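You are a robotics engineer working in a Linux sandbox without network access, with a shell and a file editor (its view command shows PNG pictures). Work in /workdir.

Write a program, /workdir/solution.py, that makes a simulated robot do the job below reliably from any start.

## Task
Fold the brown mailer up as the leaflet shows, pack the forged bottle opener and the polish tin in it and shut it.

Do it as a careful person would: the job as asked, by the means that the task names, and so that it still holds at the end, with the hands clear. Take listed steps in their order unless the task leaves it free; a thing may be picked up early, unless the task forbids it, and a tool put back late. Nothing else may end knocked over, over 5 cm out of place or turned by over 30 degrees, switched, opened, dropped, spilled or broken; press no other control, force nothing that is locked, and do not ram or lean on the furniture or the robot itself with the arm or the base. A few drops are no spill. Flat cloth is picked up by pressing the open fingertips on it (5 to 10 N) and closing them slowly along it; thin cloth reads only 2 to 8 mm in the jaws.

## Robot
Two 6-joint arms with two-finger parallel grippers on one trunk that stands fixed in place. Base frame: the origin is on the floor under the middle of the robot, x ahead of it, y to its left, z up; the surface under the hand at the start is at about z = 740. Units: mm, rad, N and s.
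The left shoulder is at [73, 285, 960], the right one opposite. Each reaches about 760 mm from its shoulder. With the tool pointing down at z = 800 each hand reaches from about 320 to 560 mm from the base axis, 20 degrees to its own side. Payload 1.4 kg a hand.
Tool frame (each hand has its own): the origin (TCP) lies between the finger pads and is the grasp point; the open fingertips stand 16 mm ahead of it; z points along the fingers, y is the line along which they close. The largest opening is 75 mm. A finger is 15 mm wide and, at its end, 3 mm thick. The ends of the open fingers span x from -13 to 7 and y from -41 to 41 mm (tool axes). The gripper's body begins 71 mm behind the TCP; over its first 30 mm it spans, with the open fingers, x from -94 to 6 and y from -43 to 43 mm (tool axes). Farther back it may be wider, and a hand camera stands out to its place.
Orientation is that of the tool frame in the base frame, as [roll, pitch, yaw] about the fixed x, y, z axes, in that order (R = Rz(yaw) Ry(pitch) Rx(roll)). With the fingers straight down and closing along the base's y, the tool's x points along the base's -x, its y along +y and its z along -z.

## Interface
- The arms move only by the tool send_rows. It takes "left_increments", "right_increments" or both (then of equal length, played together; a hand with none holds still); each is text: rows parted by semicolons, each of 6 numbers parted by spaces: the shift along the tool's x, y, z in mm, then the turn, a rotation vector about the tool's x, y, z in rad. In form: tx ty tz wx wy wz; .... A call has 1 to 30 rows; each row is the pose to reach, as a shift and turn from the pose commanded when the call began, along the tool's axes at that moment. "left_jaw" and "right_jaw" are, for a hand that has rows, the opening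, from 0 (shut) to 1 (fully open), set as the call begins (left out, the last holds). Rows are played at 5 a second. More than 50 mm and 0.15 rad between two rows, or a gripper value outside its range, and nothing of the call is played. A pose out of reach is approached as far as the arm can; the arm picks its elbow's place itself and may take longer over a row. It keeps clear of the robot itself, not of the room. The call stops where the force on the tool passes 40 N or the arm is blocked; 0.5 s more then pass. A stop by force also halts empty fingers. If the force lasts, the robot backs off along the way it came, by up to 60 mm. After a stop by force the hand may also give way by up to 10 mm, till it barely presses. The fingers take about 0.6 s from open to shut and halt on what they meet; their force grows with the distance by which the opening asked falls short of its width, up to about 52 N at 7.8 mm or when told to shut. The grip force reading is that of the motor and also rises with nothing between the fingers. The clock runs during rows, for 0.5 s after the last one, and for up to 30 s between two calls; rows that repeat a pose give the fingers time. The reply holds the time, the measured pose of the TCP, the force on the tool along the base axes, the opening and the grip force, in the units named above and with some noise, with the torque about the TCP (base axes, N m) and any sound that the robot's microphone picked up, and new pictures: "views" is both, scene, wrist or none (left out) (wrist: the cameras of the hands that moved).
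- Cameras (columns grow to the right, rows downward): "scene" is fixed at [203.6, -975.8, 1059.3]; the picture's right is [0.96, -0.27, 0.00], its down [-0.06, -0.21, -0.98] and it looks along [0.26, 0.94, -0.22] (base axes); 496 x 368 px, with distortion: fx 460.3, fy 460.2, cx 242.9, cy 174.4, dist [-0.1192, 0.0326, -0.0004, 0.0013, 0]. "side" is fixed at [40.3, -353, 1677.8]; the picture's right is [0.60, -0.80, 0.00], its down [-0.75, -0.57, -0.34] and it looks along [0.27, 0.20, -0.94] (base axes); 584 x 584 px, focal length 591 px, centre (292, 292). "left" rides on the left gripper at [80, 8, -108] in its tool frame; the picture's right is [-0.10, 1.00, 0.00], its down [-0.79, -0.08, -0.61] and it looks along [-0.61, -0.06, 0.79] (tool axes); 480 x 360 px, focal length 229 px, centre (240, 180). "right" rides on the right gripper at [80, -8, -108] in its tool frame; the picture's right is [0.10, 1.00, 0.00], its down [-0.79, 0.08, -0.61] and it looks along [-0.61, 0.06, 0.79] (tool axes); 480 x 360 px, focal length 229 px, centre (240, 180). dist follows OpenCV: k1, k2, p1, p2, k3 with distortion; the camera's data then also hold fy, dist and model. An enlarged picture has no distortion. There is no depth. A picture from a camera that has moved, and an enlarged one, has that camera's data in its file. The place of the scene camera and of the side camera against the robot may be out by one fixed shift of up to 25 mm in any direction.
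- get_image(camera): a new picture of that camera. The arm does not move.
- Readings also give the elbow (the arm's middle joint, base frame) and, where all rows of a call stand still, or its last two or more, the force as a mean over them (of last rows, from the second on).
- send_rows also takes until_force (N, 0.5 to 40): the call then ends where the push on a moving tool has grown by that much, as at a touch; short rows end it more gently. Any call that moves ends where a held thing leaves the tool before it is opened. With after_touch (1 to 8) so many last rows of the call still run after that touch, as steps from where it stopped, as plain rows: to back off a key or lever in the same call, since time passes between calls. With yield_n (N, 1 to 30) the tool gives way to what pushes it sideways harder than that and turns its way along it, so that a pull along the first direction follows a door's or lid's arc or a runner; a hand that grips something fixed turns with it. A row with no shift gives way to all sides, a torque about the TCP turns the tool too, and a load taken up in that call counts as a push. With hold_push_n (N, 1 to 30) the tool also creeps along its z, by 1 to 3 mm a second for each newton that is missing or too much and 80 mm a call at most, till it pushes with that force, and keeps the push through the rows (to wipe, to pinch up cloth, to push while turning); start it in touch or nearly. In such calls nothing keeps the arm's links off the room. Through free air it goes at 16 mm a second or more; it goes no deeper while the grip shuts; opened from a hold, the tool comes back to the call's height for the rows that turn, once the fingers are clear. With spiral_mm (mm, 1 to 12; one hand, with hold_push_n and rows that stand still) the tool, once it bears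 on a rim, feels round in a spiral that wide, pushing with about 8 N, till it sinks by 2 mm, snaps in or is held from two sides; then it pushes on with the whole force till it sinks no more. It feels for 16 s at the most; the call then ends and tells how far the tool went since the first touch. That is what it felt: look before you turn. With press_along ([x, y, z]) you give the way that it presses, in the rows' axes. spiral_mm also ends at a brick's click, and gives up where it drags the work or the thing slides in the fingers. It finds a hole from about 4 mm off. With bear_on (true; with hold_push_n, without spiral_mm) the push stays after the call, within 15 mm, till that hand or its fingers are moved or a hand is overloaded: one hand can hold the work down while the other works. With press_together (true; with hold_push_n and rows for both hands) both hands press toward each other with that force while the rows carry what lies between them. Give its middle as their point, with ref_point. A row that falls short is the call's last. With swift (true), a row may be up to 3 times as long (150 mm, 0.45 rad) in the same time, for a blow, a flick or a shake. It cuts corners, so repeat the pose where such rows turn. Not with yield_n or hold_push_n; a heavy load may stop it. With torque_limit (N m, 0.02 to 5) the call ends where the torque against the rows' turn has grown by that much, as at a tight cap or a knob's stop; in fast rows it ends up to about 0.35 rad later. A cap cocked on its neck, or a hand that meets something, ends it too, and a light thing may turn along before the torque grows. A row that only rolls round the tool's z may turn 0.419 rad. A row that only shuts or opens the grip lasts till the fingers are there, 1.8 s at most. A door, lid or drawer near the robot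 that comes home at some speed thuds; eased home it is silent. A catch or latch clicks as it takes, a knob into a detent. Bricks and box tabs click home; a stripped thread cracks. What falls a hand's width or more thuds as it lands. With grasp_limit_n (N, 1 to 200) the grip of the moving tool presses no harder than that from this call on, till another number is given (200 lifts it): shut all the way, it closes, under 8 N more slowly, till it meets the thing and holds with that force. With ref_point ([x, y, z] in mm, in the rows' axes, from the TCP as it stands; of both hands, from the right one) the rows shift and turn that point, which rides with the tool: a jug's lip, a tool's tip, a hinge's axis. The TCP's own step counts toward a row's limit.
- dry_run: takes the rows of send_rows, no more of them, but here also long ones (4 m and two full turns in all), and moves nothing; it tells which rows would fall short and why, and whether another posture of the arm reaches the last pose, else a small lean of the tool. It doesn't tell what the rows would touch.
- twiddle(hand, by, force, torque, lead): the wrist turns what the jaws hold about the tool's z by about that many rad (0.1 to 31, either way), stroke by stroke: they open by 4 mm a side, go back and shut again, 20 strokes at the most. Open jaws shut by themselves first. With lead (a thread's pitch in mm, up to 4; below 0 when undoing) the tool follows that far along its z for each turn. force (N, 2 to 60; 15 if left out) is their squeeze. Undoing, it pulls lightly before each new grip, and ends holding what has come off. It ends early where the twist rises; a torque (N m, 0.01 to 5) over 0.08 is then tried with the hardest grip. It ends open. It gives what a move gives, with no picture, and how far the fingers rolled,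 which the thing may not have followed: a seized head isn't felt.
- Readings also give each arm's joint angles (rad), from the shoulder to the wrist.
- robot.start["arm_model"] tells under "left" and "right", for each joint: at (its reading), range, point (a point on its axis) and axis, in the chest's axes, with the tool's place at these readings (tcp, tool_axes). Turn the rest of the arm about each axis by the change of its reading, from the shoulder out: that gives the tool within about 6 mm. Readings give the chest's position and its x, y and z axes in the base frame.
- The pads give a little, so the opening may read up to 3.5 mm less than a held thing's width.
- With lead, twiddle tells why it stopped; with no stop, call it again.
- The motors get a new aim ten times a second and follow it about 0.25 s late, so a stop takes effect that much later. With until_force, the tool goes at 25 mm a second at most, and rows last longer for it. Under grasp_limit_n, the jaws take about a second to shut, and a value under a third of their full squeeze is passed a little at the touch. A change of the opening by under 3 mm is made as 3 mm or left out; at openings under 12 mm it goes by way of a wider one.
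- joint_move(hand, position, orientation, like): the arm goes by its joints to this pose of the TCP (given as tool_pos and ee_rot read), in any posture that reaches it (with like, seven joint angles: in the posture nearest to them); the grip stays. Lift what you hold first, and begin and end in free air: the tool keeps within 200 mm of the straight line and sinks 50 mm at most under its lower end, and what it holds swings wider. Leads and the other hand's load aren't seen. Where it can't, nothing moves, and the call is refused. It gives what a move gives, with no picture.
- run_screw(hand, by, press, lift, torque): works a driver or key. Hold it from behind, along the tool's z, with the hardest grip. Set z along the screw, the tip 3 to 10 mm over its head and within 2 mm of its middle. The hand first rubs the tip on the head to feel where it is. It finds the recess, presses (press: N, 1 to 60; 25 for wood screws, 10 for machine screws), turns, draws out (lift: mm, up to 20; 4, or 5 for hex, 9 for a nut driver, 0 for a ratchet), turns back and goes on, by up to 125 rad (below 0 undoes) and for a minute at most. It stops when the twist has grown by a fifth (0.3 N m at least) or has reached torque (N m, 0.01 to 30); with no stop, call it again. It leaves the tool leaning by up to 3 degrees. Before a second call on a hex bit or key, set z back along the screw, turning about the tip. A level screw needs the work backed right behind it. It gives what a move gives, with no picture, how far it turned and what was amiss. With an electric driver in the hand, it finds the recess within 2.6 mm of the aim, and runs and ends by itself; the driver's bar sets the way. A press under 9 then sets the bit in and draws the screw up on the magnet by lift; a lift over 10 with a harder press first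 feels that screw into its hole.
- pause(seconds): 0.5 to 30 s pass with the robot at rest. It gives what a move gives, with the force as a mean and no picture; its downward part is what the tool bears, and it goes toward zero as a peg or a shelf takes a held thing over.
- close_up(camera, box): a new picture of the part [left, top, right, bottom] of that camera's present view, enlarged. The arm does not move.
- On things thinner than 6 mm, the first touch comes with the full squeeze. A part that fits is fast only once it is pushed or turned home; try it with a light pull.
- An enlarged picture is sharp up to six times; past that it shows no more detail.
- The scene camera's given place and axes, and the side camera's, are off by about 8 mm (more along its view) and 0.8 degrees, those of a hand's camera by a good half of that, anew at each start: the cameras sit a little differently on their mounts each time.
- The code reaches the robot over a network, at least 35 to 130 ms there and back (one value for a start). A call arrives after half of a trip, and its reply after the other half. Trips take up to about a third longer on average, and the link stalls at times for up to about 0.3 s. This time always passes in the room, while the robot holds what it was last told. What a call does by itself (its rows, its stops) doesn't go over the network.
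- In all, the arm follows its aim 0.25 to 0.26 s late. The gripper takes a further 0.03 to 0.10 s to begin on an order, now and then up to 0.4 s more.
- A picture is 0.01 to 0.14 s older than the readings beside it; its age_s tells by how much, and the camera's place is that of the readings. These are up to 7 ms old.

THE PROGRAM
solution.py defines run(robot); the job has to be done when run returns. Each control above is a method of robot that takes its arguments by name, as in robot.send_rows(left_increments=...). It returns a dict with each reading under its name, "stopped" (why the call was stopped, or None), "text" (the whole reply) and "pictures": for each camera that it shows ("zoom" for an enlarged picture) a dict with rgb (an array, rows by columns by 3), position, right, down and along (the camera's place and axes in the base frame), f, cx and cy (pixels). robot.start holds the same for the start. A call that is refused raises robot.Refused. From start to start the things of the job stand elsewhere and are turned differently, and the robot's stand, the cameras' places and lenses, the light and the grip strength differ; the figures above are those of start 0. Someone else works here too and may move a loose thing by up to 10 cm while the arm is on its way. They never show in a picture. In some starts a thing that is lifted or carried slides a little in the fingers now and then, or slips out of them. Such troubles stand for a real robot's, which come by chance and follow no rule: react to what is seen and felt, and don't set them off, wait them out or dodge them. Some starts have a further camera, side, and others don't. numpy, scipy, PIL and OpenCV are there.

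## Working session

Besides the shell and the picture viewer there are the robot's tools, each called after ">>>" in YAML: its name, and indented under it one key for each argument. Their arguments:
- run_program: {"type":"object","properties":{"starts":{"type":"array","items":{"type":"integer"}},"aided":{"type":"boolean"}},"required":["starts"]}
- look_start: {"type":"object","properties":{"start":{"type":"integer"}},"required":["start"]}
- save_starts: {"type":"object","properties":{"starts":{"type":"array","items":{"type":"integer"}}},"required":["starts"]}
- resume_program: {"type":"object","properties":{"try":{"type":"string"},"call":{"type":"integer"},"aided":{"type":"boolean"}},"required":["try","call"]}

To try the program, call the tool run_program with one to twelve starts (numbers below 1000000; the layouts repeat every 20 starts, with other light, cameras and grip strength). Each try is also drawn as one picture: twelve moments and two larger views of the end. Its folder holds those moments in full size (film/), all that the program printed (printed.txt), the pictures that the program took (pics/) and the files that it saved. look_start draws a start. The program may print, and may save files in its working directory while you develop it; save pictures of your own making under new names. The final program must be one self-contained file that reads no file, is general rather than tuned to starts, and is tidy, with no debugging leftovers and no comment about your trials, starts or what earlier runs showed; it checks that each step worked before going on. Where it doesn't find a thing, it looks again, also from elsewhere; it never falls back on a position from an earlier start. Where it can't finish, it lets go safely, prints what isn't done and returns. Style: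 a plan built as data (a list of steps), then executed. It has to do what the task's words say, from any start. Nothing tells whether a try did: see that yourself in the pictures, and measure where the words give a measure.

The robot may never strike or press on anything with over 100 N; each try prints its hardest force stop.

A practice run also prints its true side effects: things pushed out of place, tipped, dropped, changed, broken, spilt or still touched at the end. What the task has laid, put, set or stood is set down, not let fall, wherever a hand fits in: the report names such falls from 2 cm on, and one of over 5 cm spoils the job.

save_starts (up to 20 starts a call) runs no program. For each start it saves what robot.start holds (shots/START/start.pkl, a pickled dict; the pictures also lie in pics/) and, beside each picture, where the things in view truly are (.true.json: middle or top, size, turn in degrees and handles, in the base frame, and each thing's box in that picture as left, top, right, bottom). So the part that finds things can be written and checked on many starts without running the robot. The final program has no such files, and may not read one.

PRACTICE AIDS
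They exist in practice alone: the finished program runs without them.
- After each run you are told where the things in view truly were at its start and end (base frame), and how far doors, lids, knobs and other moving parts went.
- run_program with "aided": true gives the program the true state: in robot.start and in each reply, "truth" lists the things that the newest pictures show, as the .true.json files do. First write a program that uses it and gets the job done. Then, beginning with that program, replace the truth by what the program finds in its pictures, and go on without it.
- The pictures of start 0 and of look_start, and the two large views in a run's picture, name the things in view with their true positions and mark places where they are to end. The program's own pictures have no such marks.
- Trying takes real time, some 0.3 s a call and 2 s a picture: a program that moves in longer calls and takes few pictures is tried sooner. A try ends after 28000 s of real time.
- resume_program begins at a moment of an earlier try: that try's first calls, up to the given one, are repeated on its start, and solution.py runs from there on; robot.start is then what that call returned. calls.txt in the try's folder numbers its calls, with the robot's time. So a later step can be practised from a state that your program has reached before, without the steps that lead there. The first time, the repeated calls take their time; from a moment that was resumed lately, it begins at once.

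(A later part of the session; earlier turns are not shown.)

```bash
cd /workdir; cat src/e_goals.py src/g_job.py src/h_asurvey.py src/h_xplan.py dev/h.py
```

```text
# ---------------------------------------------------------------- goals for the fingers
# A goal is a tool pose and the force with which the fingertips push there, both in the mailer's frame.
# Goals are written for work on the left side and are mirrored for the right.

MIRROR_U, MIRROR_Y = np.diag([-1.0, 1, 1, 1]), np.diag([1.0, -1, 1, 1])


def pointing(along, camera):
    """Tool axes with the fingers along one direction and the camera toward another."""
    z = unit(along)
    x = unit(camera - z * (z @ camera))
    return np.array([x, np.cross(z, x), z]).T


def lean(du, dv, camera):
    """The wrist leans by du degrees toward +u and dv toward +v; the camera stands at that bearing from +u."""
    return pointing((-np.tan(np.radians(du)), -np.tan(np.radians(dv)), -1), np.array([cosd(camera), sind(camera), 0]))


def slant(tilt, toward, camera):
    """The wrist leans by tilt degrees toward one bearing; the camera stands at another."""
    return pointing(-rz(toward) @ (sind(tilt), 0, cosd(tilt)), np.array([cosd(camera), sind(camera), 0]))


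def at(R, place, push=NO_PUSH, aside=0.0):
    """The middle between the fingertips, or a point that far aside of it along the jaws, at this place."""
    return pose(R, np.asarray(place, float) - R @ (0, aside, TIP)), np.asarray(push, float)


def tip(R, place, push=NO_PUSH, width=0.0, aside=0.0):
    """Like at, but the height is that of the fingers' lowest corner."""
    low = 6.7 * abs(R[2, 0]) + (width / 2 + 2.4) * abs(R[2, 1]) + aside * R[2, 1]
    return at(R, np.asarray(place, float) + low * UP, push, aside)


def moved(goal, by):
    return shift(*by) @ goal[0], NO_PUSH


def backed(goal, distance):
    return goal[0] @ shift(z=-distance), NO_PUSH


def outward(deg):
    """Direction of a left side flap that has been raised by this angle."""
    return np.array([-cosd(deg), 0, sind(deg)])


def side_flap(outer, rim, inner, r, v=0.0, off=0.0):
    """A point r along the left inner wall and off its middle plane, toward the face that lay on the table."""
    total = outer + rim + inner
    return ((-FLOOR_U, v, CARD / 2) + WALL_H * outward(outer) + (INNER_U - RIM_U) * outward(outer + rim)
            + r * outward(total) + off * outward(total - 90))


class Hold:
    """Shut fingers that press the card onto the table."""

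    def __init__(self, R, u, v, newtons=20, w=CARD):
        self.R, self.u, self.v, self.w, self.newtons = R, u, v, w, newtons

    def over(self, height):
        return tip(self.R, (self.u, self.v, self.w + height))

    def clear(self):
        return moved(backed(self.over(15), 70), (0, 0, 25))

    def on(self, against=NO_PUSH, newtons=None):
        return self.over(0)[0], -np.asarray(against) * (1, 1, 0) - (newtons or self.newtons) * UP


# ---------------------------------------------------------------- the work

VIEWPOINTS = [at(lean(-35, -5, 205), (-228, -55, 205)), at(lean(-20, -25, 235), (-165, -110, 230)),
              at(lean(-25, 0, 190), (-250, 0, 225))]


class Job:
    """What is known of the mailer, and the moves that all steps share."""

    def __init__(self, robot):
        self.rig = Rig(robot)
        self.arms = self.rig.arms
        self.calibration = Calibration(self.arms)
        self.box = self.bench = self.front = self.far = None
        self.angles = dict.fromkeys(HINGES, 0.0)
        self.locked, self.things, self.packed = set(), {}, set()
        self.attempt = 0

    def frame(self, side, box=None):
        box = self.box if box is None else box
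        return box if side == 'left' else box @ MIRROR_U

    def goal(self, side, goal, box=None):
        frame = self.frame(side, box)
        return frame @ goal[0] @ (np.eye(4) if side == 'left' else MIRROR_Y), frame[:3, :3] @ goal[1]

    def reaches(self, side, goal, hand=None):
        return self.arms[hand or side].joints_for(self.goal(side, goal)[0]) is not None

    def move(self, side, *work, hold=(), jaw=None, **options):
        """Straight moves of this side's hand and, with hold, of the other one."""
        goals = {h: [self.goal(side, g) for g in gs] for h, gs in ((side, work), (OTHER[side], hold)) if gs}
        self.rig.move(goals, None if jaw is None else {next(iter(goals)): jaw}, **options)

    def move_both(self, *goals, jaw=None, **options):
        self.rig.move({h: [self.goal(h, g) for g in goals] for h in HANDS},
                      None if jaw is None else dict.fromkeys(HANDS, jaw), **options)

    def fly(self, side, goal, jaw=0, hand=None):
        self.rig.fly({hand or side: self.goal(side, goal)[0]}, {hand or side: jaw}, rest=0, grasp_limit_n=200)

    def fly_both(self, goal, jaw=0):
        self.rig.fly({h: self.goal(h, goal)[0] for h in HANDS}, dict.fromkeys(HANDS, jaw), rest=0, grasp_limit_n=200)

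    def stand_by(self, *hands, viewpoint=VIEWPOINTS[0], **options):
        x, y, _ = place_of(self.box)
        near = on_table(np.clip(x, 300, 420), np.clip(y, -80, 80), -90)
        self.rig.fly({h: self.goal(h, viewpoint, near)[0] for h in hands}, dict.fromkeys(hands, 75), **options)

    def look(self, loose=()):
        """Finds the mailer's place and folds anew; the named hinges may have turned far."""
        views, best = [], None
        for viewpoint in VIEWPOINTS:
            self.stand_by(*HANDS, viewpoint=viewpoint, rest=2, look=True, grasp_limit_n=200)
            views = views[-2:] + self.rig.views()
            cameras = [self.arms[view.hand].camera(view.q) for view in views]
            for far in (False, True):
                seen = Sighting(views, cameras, self.box, self.angles, self.locked).fit(loose, far)
                best = seen if best is None or seen.share > best.share else best
                if best.share > 0.7:
                    break
            if best.share > 0.7:
                break
        if best.share < 0.5:
            raise Failed('the mailer is not to be seen')
        self.box, self.angles = best.box, best.angles
        return best

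    def let_go(self):
        """Eases off, opens the jaws a little and draws both hands back and up."""
        for hand, arm in self.arms.items():
            arm.let_be()
            here, low = arm.tool(), arm.tool()[2, 3] < TABLE_Z + 180
            for goals in ([here], [here @ shift(z=-35), shift(z=40) @ here @ shift(z=-60)]) if low else ():
                try:
                    self.rig.move({hand: goals}, {hand: min(75, arm.width + 8)}, step=12, rest=2, grasp_limit_n=200)
                except (Failed, self.rig.robot.Refused) as trouble:
                    print(f'While letting go: {trouble}')

    def press(self, side, hold):
        self.fly(side, hold.clear(), hand=OTHER[side])
        self.move(side, hold=[hold.over(15)], rest=0)
        self.move(side, hold=[hold.over(6), hold.over(0), hold.on(newtons=4), hold.on()], step=12, rest=2)

    def unpress(self, side, hold):
        self.move(side, hold=[hold.on(newtons=3), hold.over(0), hold.over(15), hold.clear()], rest=0)

    def felt(self, side, hand=None):
        """Where the fingertips are and how they push, as for the left side."""
        arm, back = self.arms[hand or side], np.linalg.inv(self.frame(side))
        return apply(back, arm.fingertip()), back[:3, :3] @ arm.push()

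    def lift_edge(self, side, hold, edge, toward, radius, push, R):
        """Raises a flat flap: one open finger presses on its edge and rubs it up. Gives the goal where it ends."""
        edge, toward, width = np.array([*edge, 0.0]), np.array([*toward, 0.0]), 30
        aside = -np.sign(R[:, 1] @ toward) * width / 2

        def finger(ahead, height, forward=0.0, down=0.0):
            return tip(R, edge + ahead * toward + height * UP, forward * toward - down * UP, width, aside)

        def arc(deg, forward):
            return finger(radius * (1 - cosd(deg)), radius * sind(deg), forward)

        braced = [hold.on(0.4 * push * toward)]
        self.fly(side, finger(-6, 70), width)
        for _ in range(4):
            self.move(side, finger(-6, 20), rest=0)
            self.move(side, finger(-5, 5), finger(-5, 0, 0, 2), step=12, rest=2)
            self.move(side, finger(0.5, 0, 3, 1), finger(0.5, 0, 4, 5), finger(0.5, -1, push, 5),
                      hold=braced, step=3, rest=2)
            self.move(side, finger(0.5, 2, push), finger(1, 7, push), arc(16, push), arc(26, push),
                      hold=braced, step=6)
            if self.felt(side)[1] @ toward > push / 2:
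                break
            self.move(side, finger(-10, 35), hold=[hold.on()], rest=0)
        else:
            raise Failed('the finger keeps slipping off the edge')
        self.move(side, arc(35, push), arc(48, 0.7 * push), finger(0.65 * radius, 0.62 * radius, 4),
                  hold=[hold.on()], step=6)
        self.move(side, arc(50, 0), finger(-8, 0.8 * radius), finger(-10, 80), step=12, rest=0)
        return finger(-10, 80)


# ---------------------------------------------------------------- looking round
# Poses of the left hand as x, y, height over the table, and its turn inward, pitch and roll.

BLANK_SURVEY = [(300, 230, 280, 35, 5, 0), (380, 230, 240, 80, 0, 0), (400, 260, 280, 30, 15, 0), (270, 200, 260, 70, -10, 0)]
WARE_SURVEY = [(290, 300, 260, 0, 0, 0), (430, 290, 260, 0, 15, 0), (290, 300, 250, 0, -22, 0),
               (360, 400, 270, -25, 10, 0), (380, 180, 270, 0, 10, 0), (330, 330, 270, 70, 0, 0)]
CLOSE_SURVEY = [(0, 150, 130, 60, 0, 0), (40, 130, 110, 110, 10, -10), (0, 140, 100, 20, -5, 30),
                (20, 140, 120, 0, 25, 0), (-20, 130, 90, 90, -20, 20), (-40, 150, 110, -30, 10, 20),
                (20, 130, 120, 70, 30, -25), (0, 130, 90, 45, 0, 0)]


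def views_from(job, place, hands=HANDS, middle=(0, 0)):
    x, y, height, turn, pitch, roll = place
    poses = {h: pose(rz(-SIDE[h] * turn) @ ry(-pitch) @ rx(-SIDE[h] * roll) @ DOWN,
                     (middle[0] + x, middle[1] + SIDE[h] * y, TABLE_Z + height)) for h in hands}
    poses = {h: T for h, T in poses.items() if job.arms[h].joints_for(T) is not None}
    if not poses:
        return []
    job.rig.fly(poses, dict.fromkeys(poses, 75), rest=2, look=True)
    return job.rig.views()


def find_blank(job):
    """Finds the flat blank, and from where it lies the room that the table offers."""
    for place in BLANK_SURVEY:
        found = []
        for view in views_from(job, place):
            camera = job.arms[view.hand].camera(view.q)
            box, score = search_blank(view, camera)
            fit = box is not None and fit_camera(view, inv(box) @ camera, 30)
            if fit:
                found.append((score, box, view, fit))
        if len(found) == 2 and abs(wrap(place_of(found[0][1])[2] - place_of(found[1][1])[2])) < 15:
            break
    else:
        raise Failed('the blank is not to be seen')
    job.box = between(found[0][1], found[1][1], 0.5)
    return [(view, fit) for _, _, view, fit in found]


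def calibrate(job):
    """Learns both arms' errors from close views of the blank, which must lie still meanwhile."""
    calibration = job.calibration
    before = len(calibration.sightings), len(calibration.places), {h: a.errors for h, a in job.arms.items()}
    first = find_blank(job)
    calibration.places.append(place_of(job.box))
    for view, fit in first:
        calibration.add(view, *fit)
    middle = apply(job.box, (0, 40, 0))
    for place in CLOSE_SURVEY[:8 if before[1] else 5]:
        calibration.solve()
        for view in views_from(job, place, middle=(np.clip(middle[0], 300, 430), 0.7 * middle[1])):
            fit = fit_camera(view, inv(on_table(*calibration.places[-1])) @ job.arms[view.hand].camera(view.q), 20)
            if fit:
                calibration.add(view, *fit)
    calibration.solve()
    job.box = on_table(*calibration.places[-1])
    for arm in job.arms.values():
        arm.calibrated = True
    if not before[1]:
        reach = apply(job.box, FLAT_POINTS)[:, 0]
        job.front, job.far = reach.min(), np.clip(reach.max() - 255, 385, 415)
        job.bench = on_table(np.clip(reach.max() - 245, 278, 305), 0, -90)
    then = job.box
    job.look()
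    if np.abs(twist(inv(then) @ job.box)).max() > 6:
        del calibration.sightings[before[0]:], calibration.places[before[1]:]
        for hand, errors in before[2].items():
            job.arms[hand].errors = errors
        raise Failed('the blank has moved meanwhile')


# ---------------------------------------------------------------- the plan

Step = namedtuple('Step', 'name action args hinges done tries', defaults=[3])


def folded(*hinges, least):
    return lambda job: sum(job.angles[name] for name in hinges) >= least


def build_plan():
    plan = [Step('find the blank', calibrate, (), None, lambda job: len(job.calibration.places) > 0)]
    for name in WARES:
        plan += [Step(f'find the {name}', locate, (name,), None, lambda job, n=name: n in job.things, 6),
                 Step(f'put the {name} aside', park, (name,), None, lambda job, n=name: n in job.packed or is_parked(job, n), 4)]
    plan += [Step('draw the blank to its working place', drag_blank, (), (), is_at_bench, 12),
             Step('learn the arms anew at the working place', calibrate, (), None, lambda job: len(job.calibration.places) > 1)]
    for side in HANDS:
        flap = (side + ' rim', side + ' inner')
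        plan += [Step(f'lift the {side} side flap', lift_side_flap, (side,), flap, folded(*flap, least=15), 4),
                 Step(f'crease the {side} rim', crease_rim, (side,), flap, folded(*flap, least=35))]
    for side in HANDS:
        ear = (side + ' back ear',)
        plan += [Step(f'lift the {side} back ear', lift_back_ear, (side,), ear, folded(*ear, least=13), 4),
                 Step(f'fold the {side} back ear', crease_back_ear, (side,), ear, folded(*ear, least=82))]
    plan += [Step('raise the back wall', raise_back, (), ('back',), folded('back', least=32)),
             Step('raise the front wall', crease_front, (), ('front', 'back'), folded('front', least=76), 4)]
    for side in HANDS:
        ear = (side + ' front ear',)
        plan += [Step(f'fold the {side} front ear', crease_front_ear, (side,), ear, folded(*ear, least=82))]
    for side, action in zip(HANDS, (roll_first_side, roll_second_side)):
        wall = ('back', side + ' outer', side + ' rim', side + ' inner')
        plan += [Step(f'roll the {side} wall in', action, (), wall, lambda job, n=wall[1]: n in job.locked)]
    plan += [Step(f'pack the {name}', pack, (name,), (), lambda job, n=name: n in job.packed, 4) for name in WARES]
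    for side in HANDS:
        wing = side + ' wing'
        plan += [Step(f'fold the {side} wing', crease_wing, (side,), (wing, 'lid', 'tuck'), folded(wing, least=85))]
    return plan + [Step('tuck the lid in', shut, (), ('lid', 'tuck'), folded('lid', least=81))]


def execute(job, plan):
    """Does the first step that is not done, and looks at what came of it, until all are done."""
    tries = Counter()
    while step := next((step for step in plan if not step.done(job)), None):
        job.attempt = tries[step.name]
        tries[step.name] += 1
        if job.attempt >= step.tries:
            raise Failed(f'could not {step.name}')
        job.begin(step)
        try:
            step.action(job, *step.args)
        except (Failed, job.rig.robot.Refused) as trouble:
            job.trouble(step, trouble)
            job.let_go()
        if step.hinges is not None:
            job.look(step.hinges)
        job.end(step)


import pickle, os, time
np.set_printoptions(suppress=True,precision=1,linewidth=170)
def say(*a):
    with open('say.txt','a') as f: print(*a,file=f)
class Spy:
    def __init__(s,robot): s._r=robot; s.start=robot.start; s.Refused=robot.Refused; s.log=[('start',{},robot.start,'')]; s.n=0; s.tag=''; s.truth={}; s.looks=[]
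    def __getattr__(s,name):
        f=getattr(s._r,name)
        def g(**k):
            s.n+=1
            r=f(**k); s.log.append((name,k,r,s.tag))
            if r.get('pictures'): s.truth.update(truths(r))
            if r.get('stopped') or 'out of reach' in r['text']: say('  !!',s.n,(r.get('stopped') or '')[:90],[x for x in r['text'].split('\n') if 'reach' in x])
            for x in r['text'].split('\n'):
                if 'heard' in x: say('  ~~',s.n,x)
            return r
        return g
    def save(s): pickle.dump(s.log,open('log.pkl','wb')); pickle.dump(s.looks,open('looks.pkl','wb'))
def plain(k):
    k=k.replace('brown mailer ','').replace('wall top','rim').replace(' wall','').replace('lid wing','wing').replace(' flap','')
    return {'brown mailer':'box','polish tin':'tin','forged bottle opener':'opener'}.get(k,k)
def truths(r):
    T={plain(t['name']):t for t in r.get('truth') or []}; m=T.get('box')
    def pitch(k):
        a=rz(-m['yaw'])@T[k]['axis']*(1 if 'left' in k else -1); return np.degrees(np.arctan2(a[2],a[1]))
    if m and m['tilt']<2:
        for h in HANDS:
            if 'front' not in T and h+' front ear' in T: T['front']={'now':-pitch(h+' front ear')}
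            if 'back' not in T and h+' back ear' in T: T['back']={'now':pitch(h+' back ear')}
        for h in HANDS:
            if 'lid' not in T and h+' wing' in T and 'back' in T: T['lid']={'now':wrap(pitch(h+' wing')-T['back']['now'])}
    return T
def truth_line(T):
    m=T.get('box')
    return (str([int(c) for c in m['centre']])+' %g %g | '%(m['yaw'],m['tilt']) if m else '')+', '.join('%s %.0f'%(k.replace('left ','L').replace('right ','R'),t['now']) for k,t in sorted(T.items()) if 'now' in t and abs(t['now'])>1.5)
PIV={'front':(0,-56.4),'back':(0,56.4),'left outer':(-98.2,0),'right outer':(98.2,0)}
def truth_place(T):
    m=T.get('box')
    if not m: return None
    P=[((0,0),m['centre'][:2])]+[(p,T[k]['pivot'][:2]) for k,p in PIV.items() if 'pivot' in T.get(k,'')]
    return least_squares(lambda x:np.r_[np.ravel([apply(on_table(*x),(*p,0))[:2]-q for p,q in P]),x[2]-m['yaw']],[*m['centre'][:2],m['yaw']]).x
def zoom(spy,cams,cam,pt,size):
    p=cams[cam]; d=np.array(pt,float)-p['position']; z=d@p['along']
    x=p['f']*(d@p['right'])/z+p['cx'];y=p['f']*(d@p['down'])/z+p['cy'];w=p['f']*size/z/2
    H,W=p['rgb'].shape[:2]
    return spy.close_up(camera=cam,box=[int(max(0,x-w)),int(max(0,y-w*H/W)),int(min(W,x+w)),int(min(H,y+w*H/W))])
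class Dev(Job):
    notes=False; side='left'; mock=False; label=''; off=None; stop=None; seen=None
    def note(s,tag,pt=(0,30,50),size=480,cam='scene'):
        if s.mock or not s.notes or (s.notes is not True and not any(n in s.label for n in s.notes)): return
        spy=s.rig.robot; spy.tag=s.label+' '+tag; r=zoom(spy,s.cams,cam,apply(s.box,pt),size)
        say('  ',tag,*['%s%s%s%.0f'%(h[0],*(a.round().astype(int) for a in s.felt('left',h)),s.arms[h].width) for h in HANDS],truth_line(truths(r)))
    def look(s,loose=()):
        if s.mock: return s.stand_by(*HANDS)
        spy=s.rig.robot; spy.tag=s.label+' look'; spy.truth={}; s.seen=None
        spy.looks.append((len(spy.log),s.box,dict(s.angles),set(s.locked),loose,{h:a.errors for h,a in s.arms.items()}))
        s.seen=Job.look(s,loose); return s.seen
    def begin(s,step):
        if s.stop and s.stop in step.name: raise KeyboardInterrupt
        s.label=step.action.__name__+''.join(' '+str(x)[0] for x in step.args); s.rig.robot.tag=s.label; s.seen=None; s.t0=time.time()
    def trouble(s,step,e):
        import traceback; say('  TROUBLE',s.label,s.rig.robot.n,str(e)[:110],[f'{f.name}:{f.lineno}' for f in traceback.extract_tb(e.__traceback__)][1:-2]); s.note('failed')
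    def end(s,step):
        if s.mock: return
        spy=s.rig.robot; T=spy.truth; p=truth_place(T); out=[]
        if s.seen:
            if p is not None and s.off is None: s.off=s.box@inv(on_table(*p)); out+=['off',place_of(s.box)-p]
            out+=['%.2f'%s.seen.share,place_of(s.box).round()]
            if p is not None: out+=['err',place_of(s.box)-place_of(s.off@on_table(*p))]
            out+=['%s %.0f/%.0f'%(k.replace('left ','L').replace('right ','R'),s.angles[k],T[k]['now'] if k in T else np.nan) for k in HINGES if (k in (step.hinges or ()) and k not in s.locked) or (k in T and abs(T[k]['now']-s.angles[k])>6)]
        for k in step.args:
            if k in s.things and k in T: out+=[k,place_of(s.things[k]).round(),'true',T[k]['centre'],T[k]['yaw'],T[k]['tilt']]
        say('OK ' if step.done(s) else 'NOT',s.label,'#%d'%s.attempt,'n=%d'%spy.n,'t=%d'%s.rig.reply['t'],*out)
        d={k:v for k,v in vars(s).items() if k not in('rig','arms','calibration','mock','notes','seen','stop')}
        os.makedirs('cp',exist_ok=True); pickle.dump((spy.n,{h:vars(a) for h,a in s.arms.items()},d,s.calibration.places,s.calibration.sightings),open('cp/%d.pkl'%spy.n,'wb'))
    def load(s,run,n):
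        import glob
        n,arms,d,s.calibration.places,s.calibration.sightings=pickle.load(open(glob.glob('/workdir/runs/%s_*/cp/%d.pkl'%(run,n))[-1],'rb')); spy=s.rig.robot
        vars(s).update(d); spy.n+=n
        for h,a in s.arms.items():
            for k in ('errors','told','aim','load','calibrated'): setattr(a,k,arms[h][k])
def begin(robot):
    spy=Spy(robot)
    if 'left_joint angles' not in spy.start: spy.start=spy.pause(seconds=.5)
    job=Dev(spy); job.mock=hasattr(type(robot),'is_mock')
    job.cams={k:{**v,'rgb':v['rgb'][...,0]*0} for k,v in (robot.start.get('pictures') or {}).items() if k in('scene','side')}
    if job.mock: robot.job=job
    return job
def run(robot):
    job=begin(robot); t0=time.time()
    try: main(job); say('DONE')
    except Failed as e: say('FAILED',e); job.let_go()
    except KeyboardInterrupt: say('STOPPED')
    finally: say('real %d s'%(time.time()-t0),truth_line(job.rig.robot.truth)); job.rig.robot.save()
```

```bash
cd /workdir; cat src/h_steps.py
```

```text
# ---------------------------------------------------------------- the steps

DRAG_SPOTS = [(u * s, v) for s in (-1, 1) for u, v in ((183, 0), (120, -78), (120, 78), (104, 175), (55, 240), (55, -80))]
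EAR_HOLD = Hold(lean(30, -20, -30), 10, 25, 22)
FLOOR_HOLD = Hold(lean(35, -12, -45), 10, 10, 19)
MIDDLE = np.array([0, 70.0, 0])


def drag_pose(hand, box, spot, middle, height, push=NO_PUSH):
    """Shut fingers on a spot of the blank; their lean suits the arm when the blank lies at middle."""
    place = apply(middle, (*spot, 0))
    toward = np.degrees(np.arctan2(300 * SIDE[hand] - place[1], 60 - place[0]))
    tilt = np.interp(np.hypot(place[0] - 60, place[1] - 300 * SIDE[hand]), (380, 600), (0, 40))
    R = middle[:3, :3].T @ slant(tilt, toward, toward - 50 * SIDE[hand])
    return box @ tip(R, (*spot, CARD + height))[0], np.asarray(push, float)


def plan_stroke(job, path):
    """The two spots, far apart, by which the hands can drag the blank along this path."""
    middle, usable = path[len(path) // 2], {}
    for hand, arm in job.arms.items():
        def fits(spot):
            places = [apply(box, (*spot, 0)) for box in path]
            return all(p[0] > job.front + 15 and p[1] * SIDE[hand] > -60 for p in places) and all(
                arm.joints_for(drag_pose(hand, box, spot, middle, h)[0]) is not None
                for box in (path[0], middle, path[-1]) for h in (-20, 60))
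        usable[hand] = [spot for spot in DRAG_SPOTS if fits(spot)]

    def apart(pair):
        return min((box[:2, :2] @ np.subtract(*pair))[1] for box in path)
    pair = max(((a, b) for a in usable['left'] for b in usable['right']), key=apart, default=None)
    return dict(zip(HANDS, pair)) if pair and apart(pair) > 150 else None


def way_to_bench(job):
    """The shift of the blank's middle and the turn that bring it to its working place; none once a wall is up."""
    start, end = (place_of(T @ shift(*MIDDLE)) for T in (job.box, job.bench))
    return np.r_[end[:2] - start[:2], wrap(end[2] - start[2])] * (job.angles['back'] < 20)


def is_at_bench(job):
    leeway = (12, 12, 4) if len(job.calibration.places) < 2 else (25, 35, 8)
    return np.all(np.abs(way_to_bench(job)) < leeway)


def drag_blank(job):
    """One stroke that brings the flat blank toward its working place."""
    start, way = place_of(job.box @ shift(*MIDDLE)), way_to_bench(job)
    for most in (50, 30, 15):
        stroke = way * (1, 1, min(1, most / (abs(way[2]) + 1e-9)))
        n = int(max(np.linalg.norm(stroke[:2]) / 15, abs(stroke[2]) / 4)) + 2
        path = [on_table(*(start + stroke * s)) @ shift(*-MIDDLE) for s in np.linspace(0, 1, n + 1)]
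        spots = plan_stroke(job, path)
        if spots:
            break
    else:
        raise Failed('the blank lies out of reach')
    middle, down = path[len(path) // 2], -6 * UP

    def goals(box, *heights, push=NO_PUSH):
        return {h: [drag_pose(h, box, spots[h], middle, height, push) for height in heights] for h in HANDS}

    def sliding(hand, a, b):
        return drag_pose(hand, b, spots[hand], middle, 0,
                         down + 5.5 * unit(apply(b, (*spots[hand], 0)) - apply(a, (*spots[hand], 0))))

    for hand, (goal,) in goals(path[0], 60).items():
        job.rig.fly({hand: goal[0]}, {hand: 0}, rest=0)
    job.rig.move(goals(path[0], 8, 0), step=15, rest=0)
    job.rig.move(goals(path[0], 0, push=down), rest=2)
    job.rig.move({h: [sliding(h, a, b) for a, b in zip(path, path[1:])] for h in HANDS}, rest=2)
    job.rig.move(goals(path[-1], 0, push=down), rest=0)
    job.rig.move(goals(path[-1], 0, 10, 60), rest=0)
    job.box = path[-1]


def lift_side_flap(job, side):
    hold = Hold(lean(46, 20, -60), -130, 35, 22)
    job.press(side, hold)
    job.lift_edge(side, hold, (-SIDE_END, 10), (1, 0), 57, 13, lean(-9, 0, 270))
    job.stand_by(side, rest=0)
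    job.unpress(side, hold)
    job.angles.update({side + ' rim': 10, side + ' inner': 12})


def crease_rim(job, side):
    """Takes the raised inner wall by its faces and bends it up while pulling, which creases the rim's hinge."""
    hold, v, width = Hold(lean(46, 20, -60), -130, 35, 22), 10, 38

    def under(u, w):
        return tip(lean(-45, 0, 270), (u, v, w), NO_PUSH, width, -np.sign(lean(-45, 0, 270)[0, 1]) * width / 2)

    def grip(rim, inner, pull=0):
        along = outward(rim + inner)
        return at(pointing(-along, np.array([0, -1, 0])), side_flap(0, rim, inner, 30, v), pull * along)

    job.press(side, hold)
    job.fly(side, under(-225, 60), width)
    job.move(side, under(-222, 12), under(-217, 4.5), step=12, rest=2)
    job.move(side, under(-200, 4.5), grip(6, 39), step=5)
    job.move(side, grip(6, 39), jaw=0, rest=8, grasp_limit_n=25)
    job.note('pinched')
    job.move(side, grip(8, 39, 10), grip(28, 37, 10), grip(48, 37, 10), turn=4, rest=3)
    job.note('bent')
    job.move(side, grip(30, 26))
    job.move(side, grip(26, 22), jaw=25, rest=6, grasp_limit_n=200)
    job.move(side, backed(grip(26, 22), 45), moved(backed(grip(26, 22), 45), (0, 0, 40)), rest=0)
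    job.stand_by(side, rest=0)
    job.unpress(side, hold)
    job.angles.update({side + ' rim': 26, side + ' inner': 11})


def lift_back_ear(job, side):
    hold = EAR_HOLD
    job.press(side, hold)
    job.lift_edge(side, hold, (-147.3, 77), (1, 0), 52, 8, lean(-9, 0, 270))
    job.stand_by(side, rest=0)
    job.unpress(side, hold)
    job.angles[side + ' back ear'] = 22


def crease_back_ear(job, side):
    """Pushes the raised ear far over, so that it springs back to about upright."""
    hold, now = EAR_HOLD, job.angles[side + ' back ear']

    def finger(deg, r=42, off=5, push=0):
        place = (-EAR_U, 80, CARD / 2) + r * outward(deg) + off * outward(deg - 90)
        return at(lean(-40, 0, 270), place, push * outward(deg + 90))

    start = tip(lean(-40, 0, 270), (-160, 80, 4.5)) if now < 40 else finger(now - 25)
    job.press(side, hold)
    job.fly(side, moved(start, (0, 0, 70)))
    job.move(side, start, step=15, rest=2)
    if now < 40:
        job.move(side, tip(lean(-40, 0, 270), (-143, 80, 4.5)), step=6, rest=0)
    job.move(side, *[finger(a, push=1.5) for a in np.arange(160, max(now, 30), -13)[::-1]], step=10, rest=2)
    job.note('over')
    job.rig.wait(8)
    job.move(side, *[finger(a, off=8) for a in (140, 120, 100, 80, 60)], moved(finger(60), (0, 0, 60)), rest=0)
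    job.stand_by(side, rest=0)
    job.unpress(side, hold)
    job.angles[side + ' back ear'] = 92


def back_ear(deg, dv, push=NO_PUSH, ahead=0.0):
    """The pinch on the left back ear when the back wall stands at this angle."""
    return at(lean(0, dv, 270), (-EAR_U, FLOOR_V + ahead, CARD / 2) + rx(deg) @ (0, 22, 36), push)


def raise_back(job):
    """Both hands take the back ears, stand the back wall up by them and draw the mailer to where there is room."""
    way = np.clip(job.far - place_of(job.box)[0], 0, 130)
    first = next((dv for dv in (20, 15, 10, 5)
                  if all(job.reaches(h, moved(back_ear(0, dv), (0, 8, 8))) for h in HANDS)), 0)
    turned = first + 40
    job.fly_both(moved(back_ear(0, 0), (0, 0, 60)), 44)
    job.move_both(moved(back_ear(0, 0), (0, 0, 15)), back_ear(0, first), step=15, rest=2)
    job.move_both(back_ear(0, first), jaw=0, rest=6)
    job.move_both(*[back_ear(a, first - a, -3 * UP, way * (1 - cosd(a))) for a in range(0, turned + 1, 5)],
                  back_ear(turned, -40, (0, 2, -3), way), step=10, rest=2)
    job.box = job.box @ shift(y=way)
    job.move_both(back_ear(turned, -40, (0, -2, -8)), jaw=0, rest=4, grasp_limit_n=10)
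    job.move_both(*[back_ear(a, -40, (0, -2, -8)) for a in range(turned + 5, 91, 5)], rest=2)
    job.move_both(back_ear(90, -40, (0, 0, -8)), jaw=0, rest=3, grasp_limit_n=200)
    job.note('90')
    job.rig.wait(10)
    job.move_both(*[back_ear(a, 50 - a, -3 * UP) for a in range(85, 44, -5)], back_ear(45, 5), rest=2)
    job.note('45')
    job.move_both(back_ear(45, 5), jaw=40, rest=4)
    job.move_both(moved(back_ear(45, -5), (0, -15, 70)), rest=0)
    job.angles['back'] = 50


def take_back_ear(job, dv):
    """The right hand pinches its back ear. Gives the goals by which it turns the back wall from there."""
    now = job.angles['back']

    def turned(deg, push=NO_PUSH):
        return back_ear(deg, dv + now - deg, push)

    job.fly('right', moved(back_ear(now, -15), (0, -15, 70)), 44)
    job.move('right', turned(now), step=15, rest=1)
    job.move('right', turned(now), jaw=0, rest=6)
    return turned


def front_finger(deg, slack=0):
    """The pad of one open finger holds the front wall at this angle, when it would rest at slack."""
    along, normal = rx(-deg) @ (0, -1, 0), rx(-deg) @ -UP
    place = (-45, -FLOOR_V, CARD / 2) + WALL_H * along + 1.5 * normal + 18 * rx(-max(deg, 55)) @ (0, 1, 0)
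    force = np.clip(12 * (deg - slack), 0, 170 + deg) / (WALL_H if deg < 55 else WALL_H - 18)
    return at(lean(-30, -35, 180), np.maximum(place, (-999, -999, 7)), force * rx(-max(deg, 35)) @ UP, -25)


def crease_front(job):
    """Pushes the front wall far over, so that it springs back to about upright."""
    hold, now = FLOOR_HOLD, job.angles['front']
    if now < 22:
        ear, back, now = take_back_ear(job, -15), job.angles['back'], 24
        job.move('right', ear(back - 11, -3 * UP), rest=2)
        job.fly('left', moved(front_finger(now), (0, -15, 60)), 50)
        job.move('left', moved(front_finger(now), (0, -15, 0)), moved(front_finger(now), (0, 0, 0)), step=12, rest=2)
        job.move('right', ear(back - 6), rest=1)
        job.move('right', ear(back - 6), jaw=40, rest=4)
        job.move('right', moved(ear(back), (0, -15, 70)), rest=0)
        job.note('propped')
        job.fly('left', hold.clear(), hand='right')
        job.move('left', hold=[hold.over(20), hold.over(8)], step=15)
        job.move('left', front_finger(now), hold=[hold.over(4), hold.over(0), hold.on(newtons=4), hold.on()], rest=2)
        job.note('pressed')
    else:
        job.press('left', hold)
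        job.fly('left', moved(front_finger(now), (0, -15, 60)), 50)
        job.move('left', moved(front_finger(now), (0, -15, 0)), step=15, rest=1)
    job.move('left', *[front_finger(a, now - 20) for a in np.linspace(now, 146 + 6 * job.attempt, 14)], step=10, rest=2)
    job.note('over')
    job.rig.wait(20)
    job.note('held')
    job.move('left', *[front_finger(a, 100) for a in np.linspace(146 + 6 * job.attempt, 75, 8)],
             moved(front_finger(75), (0, -10, 60)), step=12)
    job.stand_by('left', rest=0)
    job.unpress('left', hold)
    job.angles['front'] = 90


def crease_front_ear(job, side):
    """Takes the ear from above and turns it far in, so that it springs back to about square."""
    wall, now = job.angles['front'], job.angles[side + ' front ear']
    hold = Hold(lean(30, 0, -60), 125, 0, 15)

    def grip(deg, turn=None):
        ear = panel_frames({'front': min(wall, 92), 'left front ear': deg})['left front ear']
        return at(lean(0, 0, 360 - (deg if turn is None else turn)), apply(ear, (-EAR_U - 36, -FLOOR_V - 32, CARD / 2)))

    start = max(now, 25)
    job.press(side, hold)
    job.fly(side, moved(grip(now + 5, start), (0, 0, 60)), 44)
    job.move(side, grip(now + 5, start), step=15, rest=1)
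    job.move(side, grip(start), jaw=0, rest=6, step=6, grasp_limit_n=15)
    job.note('pinched')
    job.move(side, *[grip(a) for a in np.linspace(start, 160, 20)], rest=2)
    job.note('over')
    job.rig.wait(8)
    job.move(side, *[grip(a) for a in np.linspace(160, 95, 10)])
    job.move(side, grip(95), jaw=25, rest=4, grasp_limit_n=200)
    job.move(side, moved(grip(95), (0, 0, 70)), rest=0)
    job.stand_by(side, rest=0)
    job.unpress(side, hold)
    job.angles[side + ' front ear'] = 93


def roll(job, side):
    """Stands the outer wall up, rolls the inner wall over the ears and pinches it home."""
    v, bend = -6, job.angles[side + ' inner'] + 3

    def finger(place, du=0, width=0, push=(0, 0)):
        R = ry(du) @ lean(0, -27, 270)
        return at(R, (place[0], v, place[-1]), (push[0], 0, push[1]), np.sign(R[0, 1]) * width / 2)

    def flap(outer, rim, inner, r, off=3.5):
        return side_flap(outer, rim, inner, r, v, off)

    job.fly(side, finger((-225, 60), -45))
    job.move(side, finger((-212, 14), -45), step=15, rest=0)
    job.move(side, finger((-190, 11), -45), finger((-168, 10), -45), finger(flap(10, 36, bend, 10), -45, 0, (1, 2)),
             finger(flap(25, 36, bend, 10), -45, 0, (1, 2)), finger(flap(45, 35, bend, 10), -35, 0, (2, 1)),
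             finger(flap(65, 35, bend, 10), -15, 0, (2, 0)), finger(flap(80, 35, bend, 12), 0, 0, (2, 0)), step=8)
    job.note('80')
    job.move(side, finger(flap(85, 38, bend, 15), 0, 40, (2, -1)), jaw=40, step=8, rest=2)
    job.move(side, finger(flap(89, 55, bend + 3, 18), 0, 40, (1, -2)), finger(flap(89, 75, bend + 5, 18), 0, 40, (1, -3)),
             finger(flap(89, 90, bend + 5, 20), 0, 40, (1, -4)), step=6)
    job.note('over')
    for inner in (45, 65):
        place = flap(89, 90, inner, 30, 1.5)
        job.move(side, finger(place, 0, place[0] + 100, (3, -4)), jaw=place[0] + 100, step=6)
    job.note('65')
    clicks = job.rig.clicks
    job.move(side, finger((-92, 28), push=(1, 2)), jaw=0, rest=6)
    job.note('pinched')
    job.move(side, finger((-95, 26), push=(0, -6)), jaw=0, rest=6, grasp_limit_n=10)
    job.move(side, finger((-95, 18), push=(0, -10)), step=4, rest=3)
    job.note('down')
    job.move(side, finger((-95, 24)), jaw=30, rest=4, grasp_limit_n=200)
    job.move(side, backed(finger((-95, 24)), 60), rest=0)
    if job.rig.clicks > clicks:
        seat = Hold(lean(0, -27, 270), -92.5, 0, 20, WALL_H + CARD)
        job.move(side, seat.over(20), jaw=0, rest=2)
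        job.move(side, seat.over(6), seat.over(0), seat.on(newtons=4), seat.on(), step=12, rest=2)
        job.note('seated')
        job.move(side, seat.on(newtons=3), seat.over(0), moved(seat.over(0), (-20, -30, 60)), rest=0)
        job.angles.update({'front': 90, 'back': 90, side + ' front ear': 90, side + ' back ear': 90,
                           side + ' outer': 90, side + ' rim': 82, side + ' inner': 98})
        job.locked |= {'front', 'back', *(f'{side} {name}' for name in ('front ear', 'back ear', 'outer', 'rim', 'inner'))}
    job.stand_by(side, rest=0)


def roll_first_side(job):
    """The right hand holds the back wall upright by its ear while the left side is rolled."""
    ear, now = take_back_ear(job, 0), job.angles['back']
    job.move('right', *[ear(a, -(4 + (a - now) / 4) * UP) for a in np.linspace(now, 90, 9)], ear(90, -18 * UP), rest=2)
    job.angles['back'] = 90
    job.note('held')
    roll(job, 'left')
    job.move('right', ear(90))
    job.move('right', ear(90), jaw=30, rest=4)
    job.move('right', backed(ear(90), 90), rest=0)


def roll_second_side(job):
    hold = Hold(lean(12, -25, 270), 25, -10)
    job.press('right', hold)
    roll(job, 'right')
    job.unpress('right', hold)


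# ---------------------------------------------------------------- the lid

def tuck_grip(lid, tuck, push=NO_PUSH, u=5):
    """The right hand's pinch on the tuck flap."""
    frame = panel_frames({'back': 90, 'lid': lid, 'tuck': tuck})['tuck']
    return at(rx(lid + tuck) @ lean(45, 0, 0), apply(frame, (u, TUCK_V + 14, CARD / 2)), push)


def crease_wing(job, side):
    """The other hand holds the lid by its tuck flap; a finger pushes the wing far over."""
    lid = panel_frames({'back': 90})['lid']

    def finger(deg, off=5, push=0.0):
        place = (-WING_U, 182, CARD / 2) + 36 * outward(deg) + off * outward(deg - 90)
        R = lean(np.interp(deg, (60, 160), (-45, -40)), np.interp(deg, (0, 110), (0, -42)), 180)
        return at(R, apply(lid, place), push * lid[:3, :3] @ outward(deg + 90))

    def holder(against=NO_PUSH):
        return tuck_grip(0, 0, -8 * UP - against * (0, 0.7, 0))

    job.fly(side, backed(tuck_grip(job.angles['lid'], 0), 70), 44, OTHER[side])
    job.move(side, hold=[tuck_grip(job.angles['lid'], 0)], step=15)
    job.move(side, hold=[tuck_grip(0, 0)], jaw=0, rest=5)
    job.fly(side, backed(finger(0, 18), 70))
    job.move(side, finger(0, 18), finger(0), hold=[holder()], step=15)
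    job.note('ready', pt=(0, 50, 130), size=350)
    way = [finger(a, push=3) for a in np.linspace(0, 150, 15)]
    job.move(side, *way, hold=[holder(push) for _, push in way], step=12, turn=8, rest=2)
    job.note('over', pt=(0, 50, 130), size=350)
    job.rig.wait(8)
    job.move(side, *[finger(a, 8) for a in (130, 110, 90, 65)], backed(finger(65, 12), 60), hold=[holder()], rest=0)
    job.stand_by(side, rest=0)
    job.angles[side + ' wing'] = 92
    last = tuck_grip(0, job.angles['tuck'])
    job.move(side, hold=[last], jaw=30, rest=4)
    job.move(side, hold=[backed(last, 80)], rest=0)


def lid_clasp(lid, tuck, push=NO_PUSH, width=None):
    """One fingertip on the tuck flap and the other on the lid, astride their fold. Gives the goal and the opening."""
    frames = panel_frames({'back': 90, 'lid': lid, 'tuck': tuck})
    on_tuck, on_lid = apply(frames['tuck'], (-8, TUCK_V + 30, 0)), apply(frames['lid'], (-8, TUCK_V - 25, 0))
    R = rx(max(0, tuck / 2 + lid - 95)) @ lean(-40, 0, 180)
    width = width or (on_lid - on_tuck) @ R[:, 1]
    return at(R, on_tuck - 5 * R[:, 2], push, -width / 2), width


def shut(job):
    """The right hand bends the tuck flap; the left takes it over, clasps the fold and brings the lid down."""
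    lid, now = job.angles['lid'], job.angles['tuck']

    def pushed(lid, tuck, newtons):
        return lid_clasp(lid, tuck, newtons * rx(lid + 15) @ -UP, 44)[0]

    def on_lid(lid, newtons=0.0, height=0.0):
        frame = panel_frames({'back': 90, 'lid': lid})['lid']
        return tip(lean(38, 10, -60), apply(frame, (35, TUCK_V - 35, -height)), newtons * frame[:3, 2])

    job.fly('left', backed(tuck_grip(lid, now, u=28), 70), 44, 'right')
    job.move('left', hold=[tuck_grip(lid, now, u=28)], step=15)
    job.move('left', hold=[tuck_grip(lid, now, u=28)], jaw=0, rest=5)
    job.move('left', hold=[tuck_grip(-a / 12, a, (0, 0, -5), 28) for a in np.linspace(now, 83, 12)], rest=2)
    job.note('90', pt=(0, 30, 130), size=300)
    job.fly('left', moved(pushed(-6, 84, 0), (-40, 0, 45)), 44)
    job.move('left', moved(pushed(-6, 84, 0), (0, 0, 8)), step=15)
    job.move('left', pushed(-6, 84, 0), pushed(-6, 88, 5), step=5, rest=2)
    job.note('landed', pt=(0, 30, 130), size=300)
    job.move('left', hold=[tuck_grip(-6, 82, u=28)], jaw=25, rest=4)
    job.move('left', hold=[backed(tuck_grip(-6, 82, u=28), 80)], rest=0)
    job.note('left', pt=(0, 30, 130), size=300)
    job.stand_by('right', rest=0)
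    job.move('left', pushed(-3, 100, 5), pushed(0, 112, 5), step=5, rest=2)
    job.note('112', pt=(0, 30, 130), size=300)
    for lid, bent in ((0, 116), (30, 116), (55, 116), (66, 116), (74, 116)):
        goal, width = lid_clasp(lid, bent, rx(lid) @ (0, -min(2.5, lid / 8), -np.interp(lid, (0, 30), (4, 1.5))))
        job.move('left', goal, jaw=width, step=8, rest=2)
        job.note('%d %d' % (lid, bent), pt=(0, 0, 90), size=300)
    job.fly('left', backed(on_lid(70, 0, 15), 60), hand='right')
    job.move('left', hold=[on_lid(70, 0, 15), on_lid(74), on_lid(78, 5)], step=8, rest=2)
    job.note('helped', pt=(0, 0, 90), size=300)
    job.move('left', goal[0:1] + (NO_PUSH,), jaw=width + 10, rest=3)
    job.note('opened', pt=(0, 0, 90), size=300)
    job.move('left', backed(goal, 70), step=10, rest=0)
    job.note('out', pt=(0, 0, 90), size=300)
    job.move('left', hold=[on_lid(90, 6), on_lid(90, 14)], step=6, rest=3)
    job.note('home', pt=(0, 0, 90), size=300)
    job.stand_by('left', rest=0)
    job.rig.wait(30)
    job.move('left', hold=[on_lid(90, 2), on_lid(90, 0, 60)], step=10)
    job.angles.update(lid=90, tuck=90)
```

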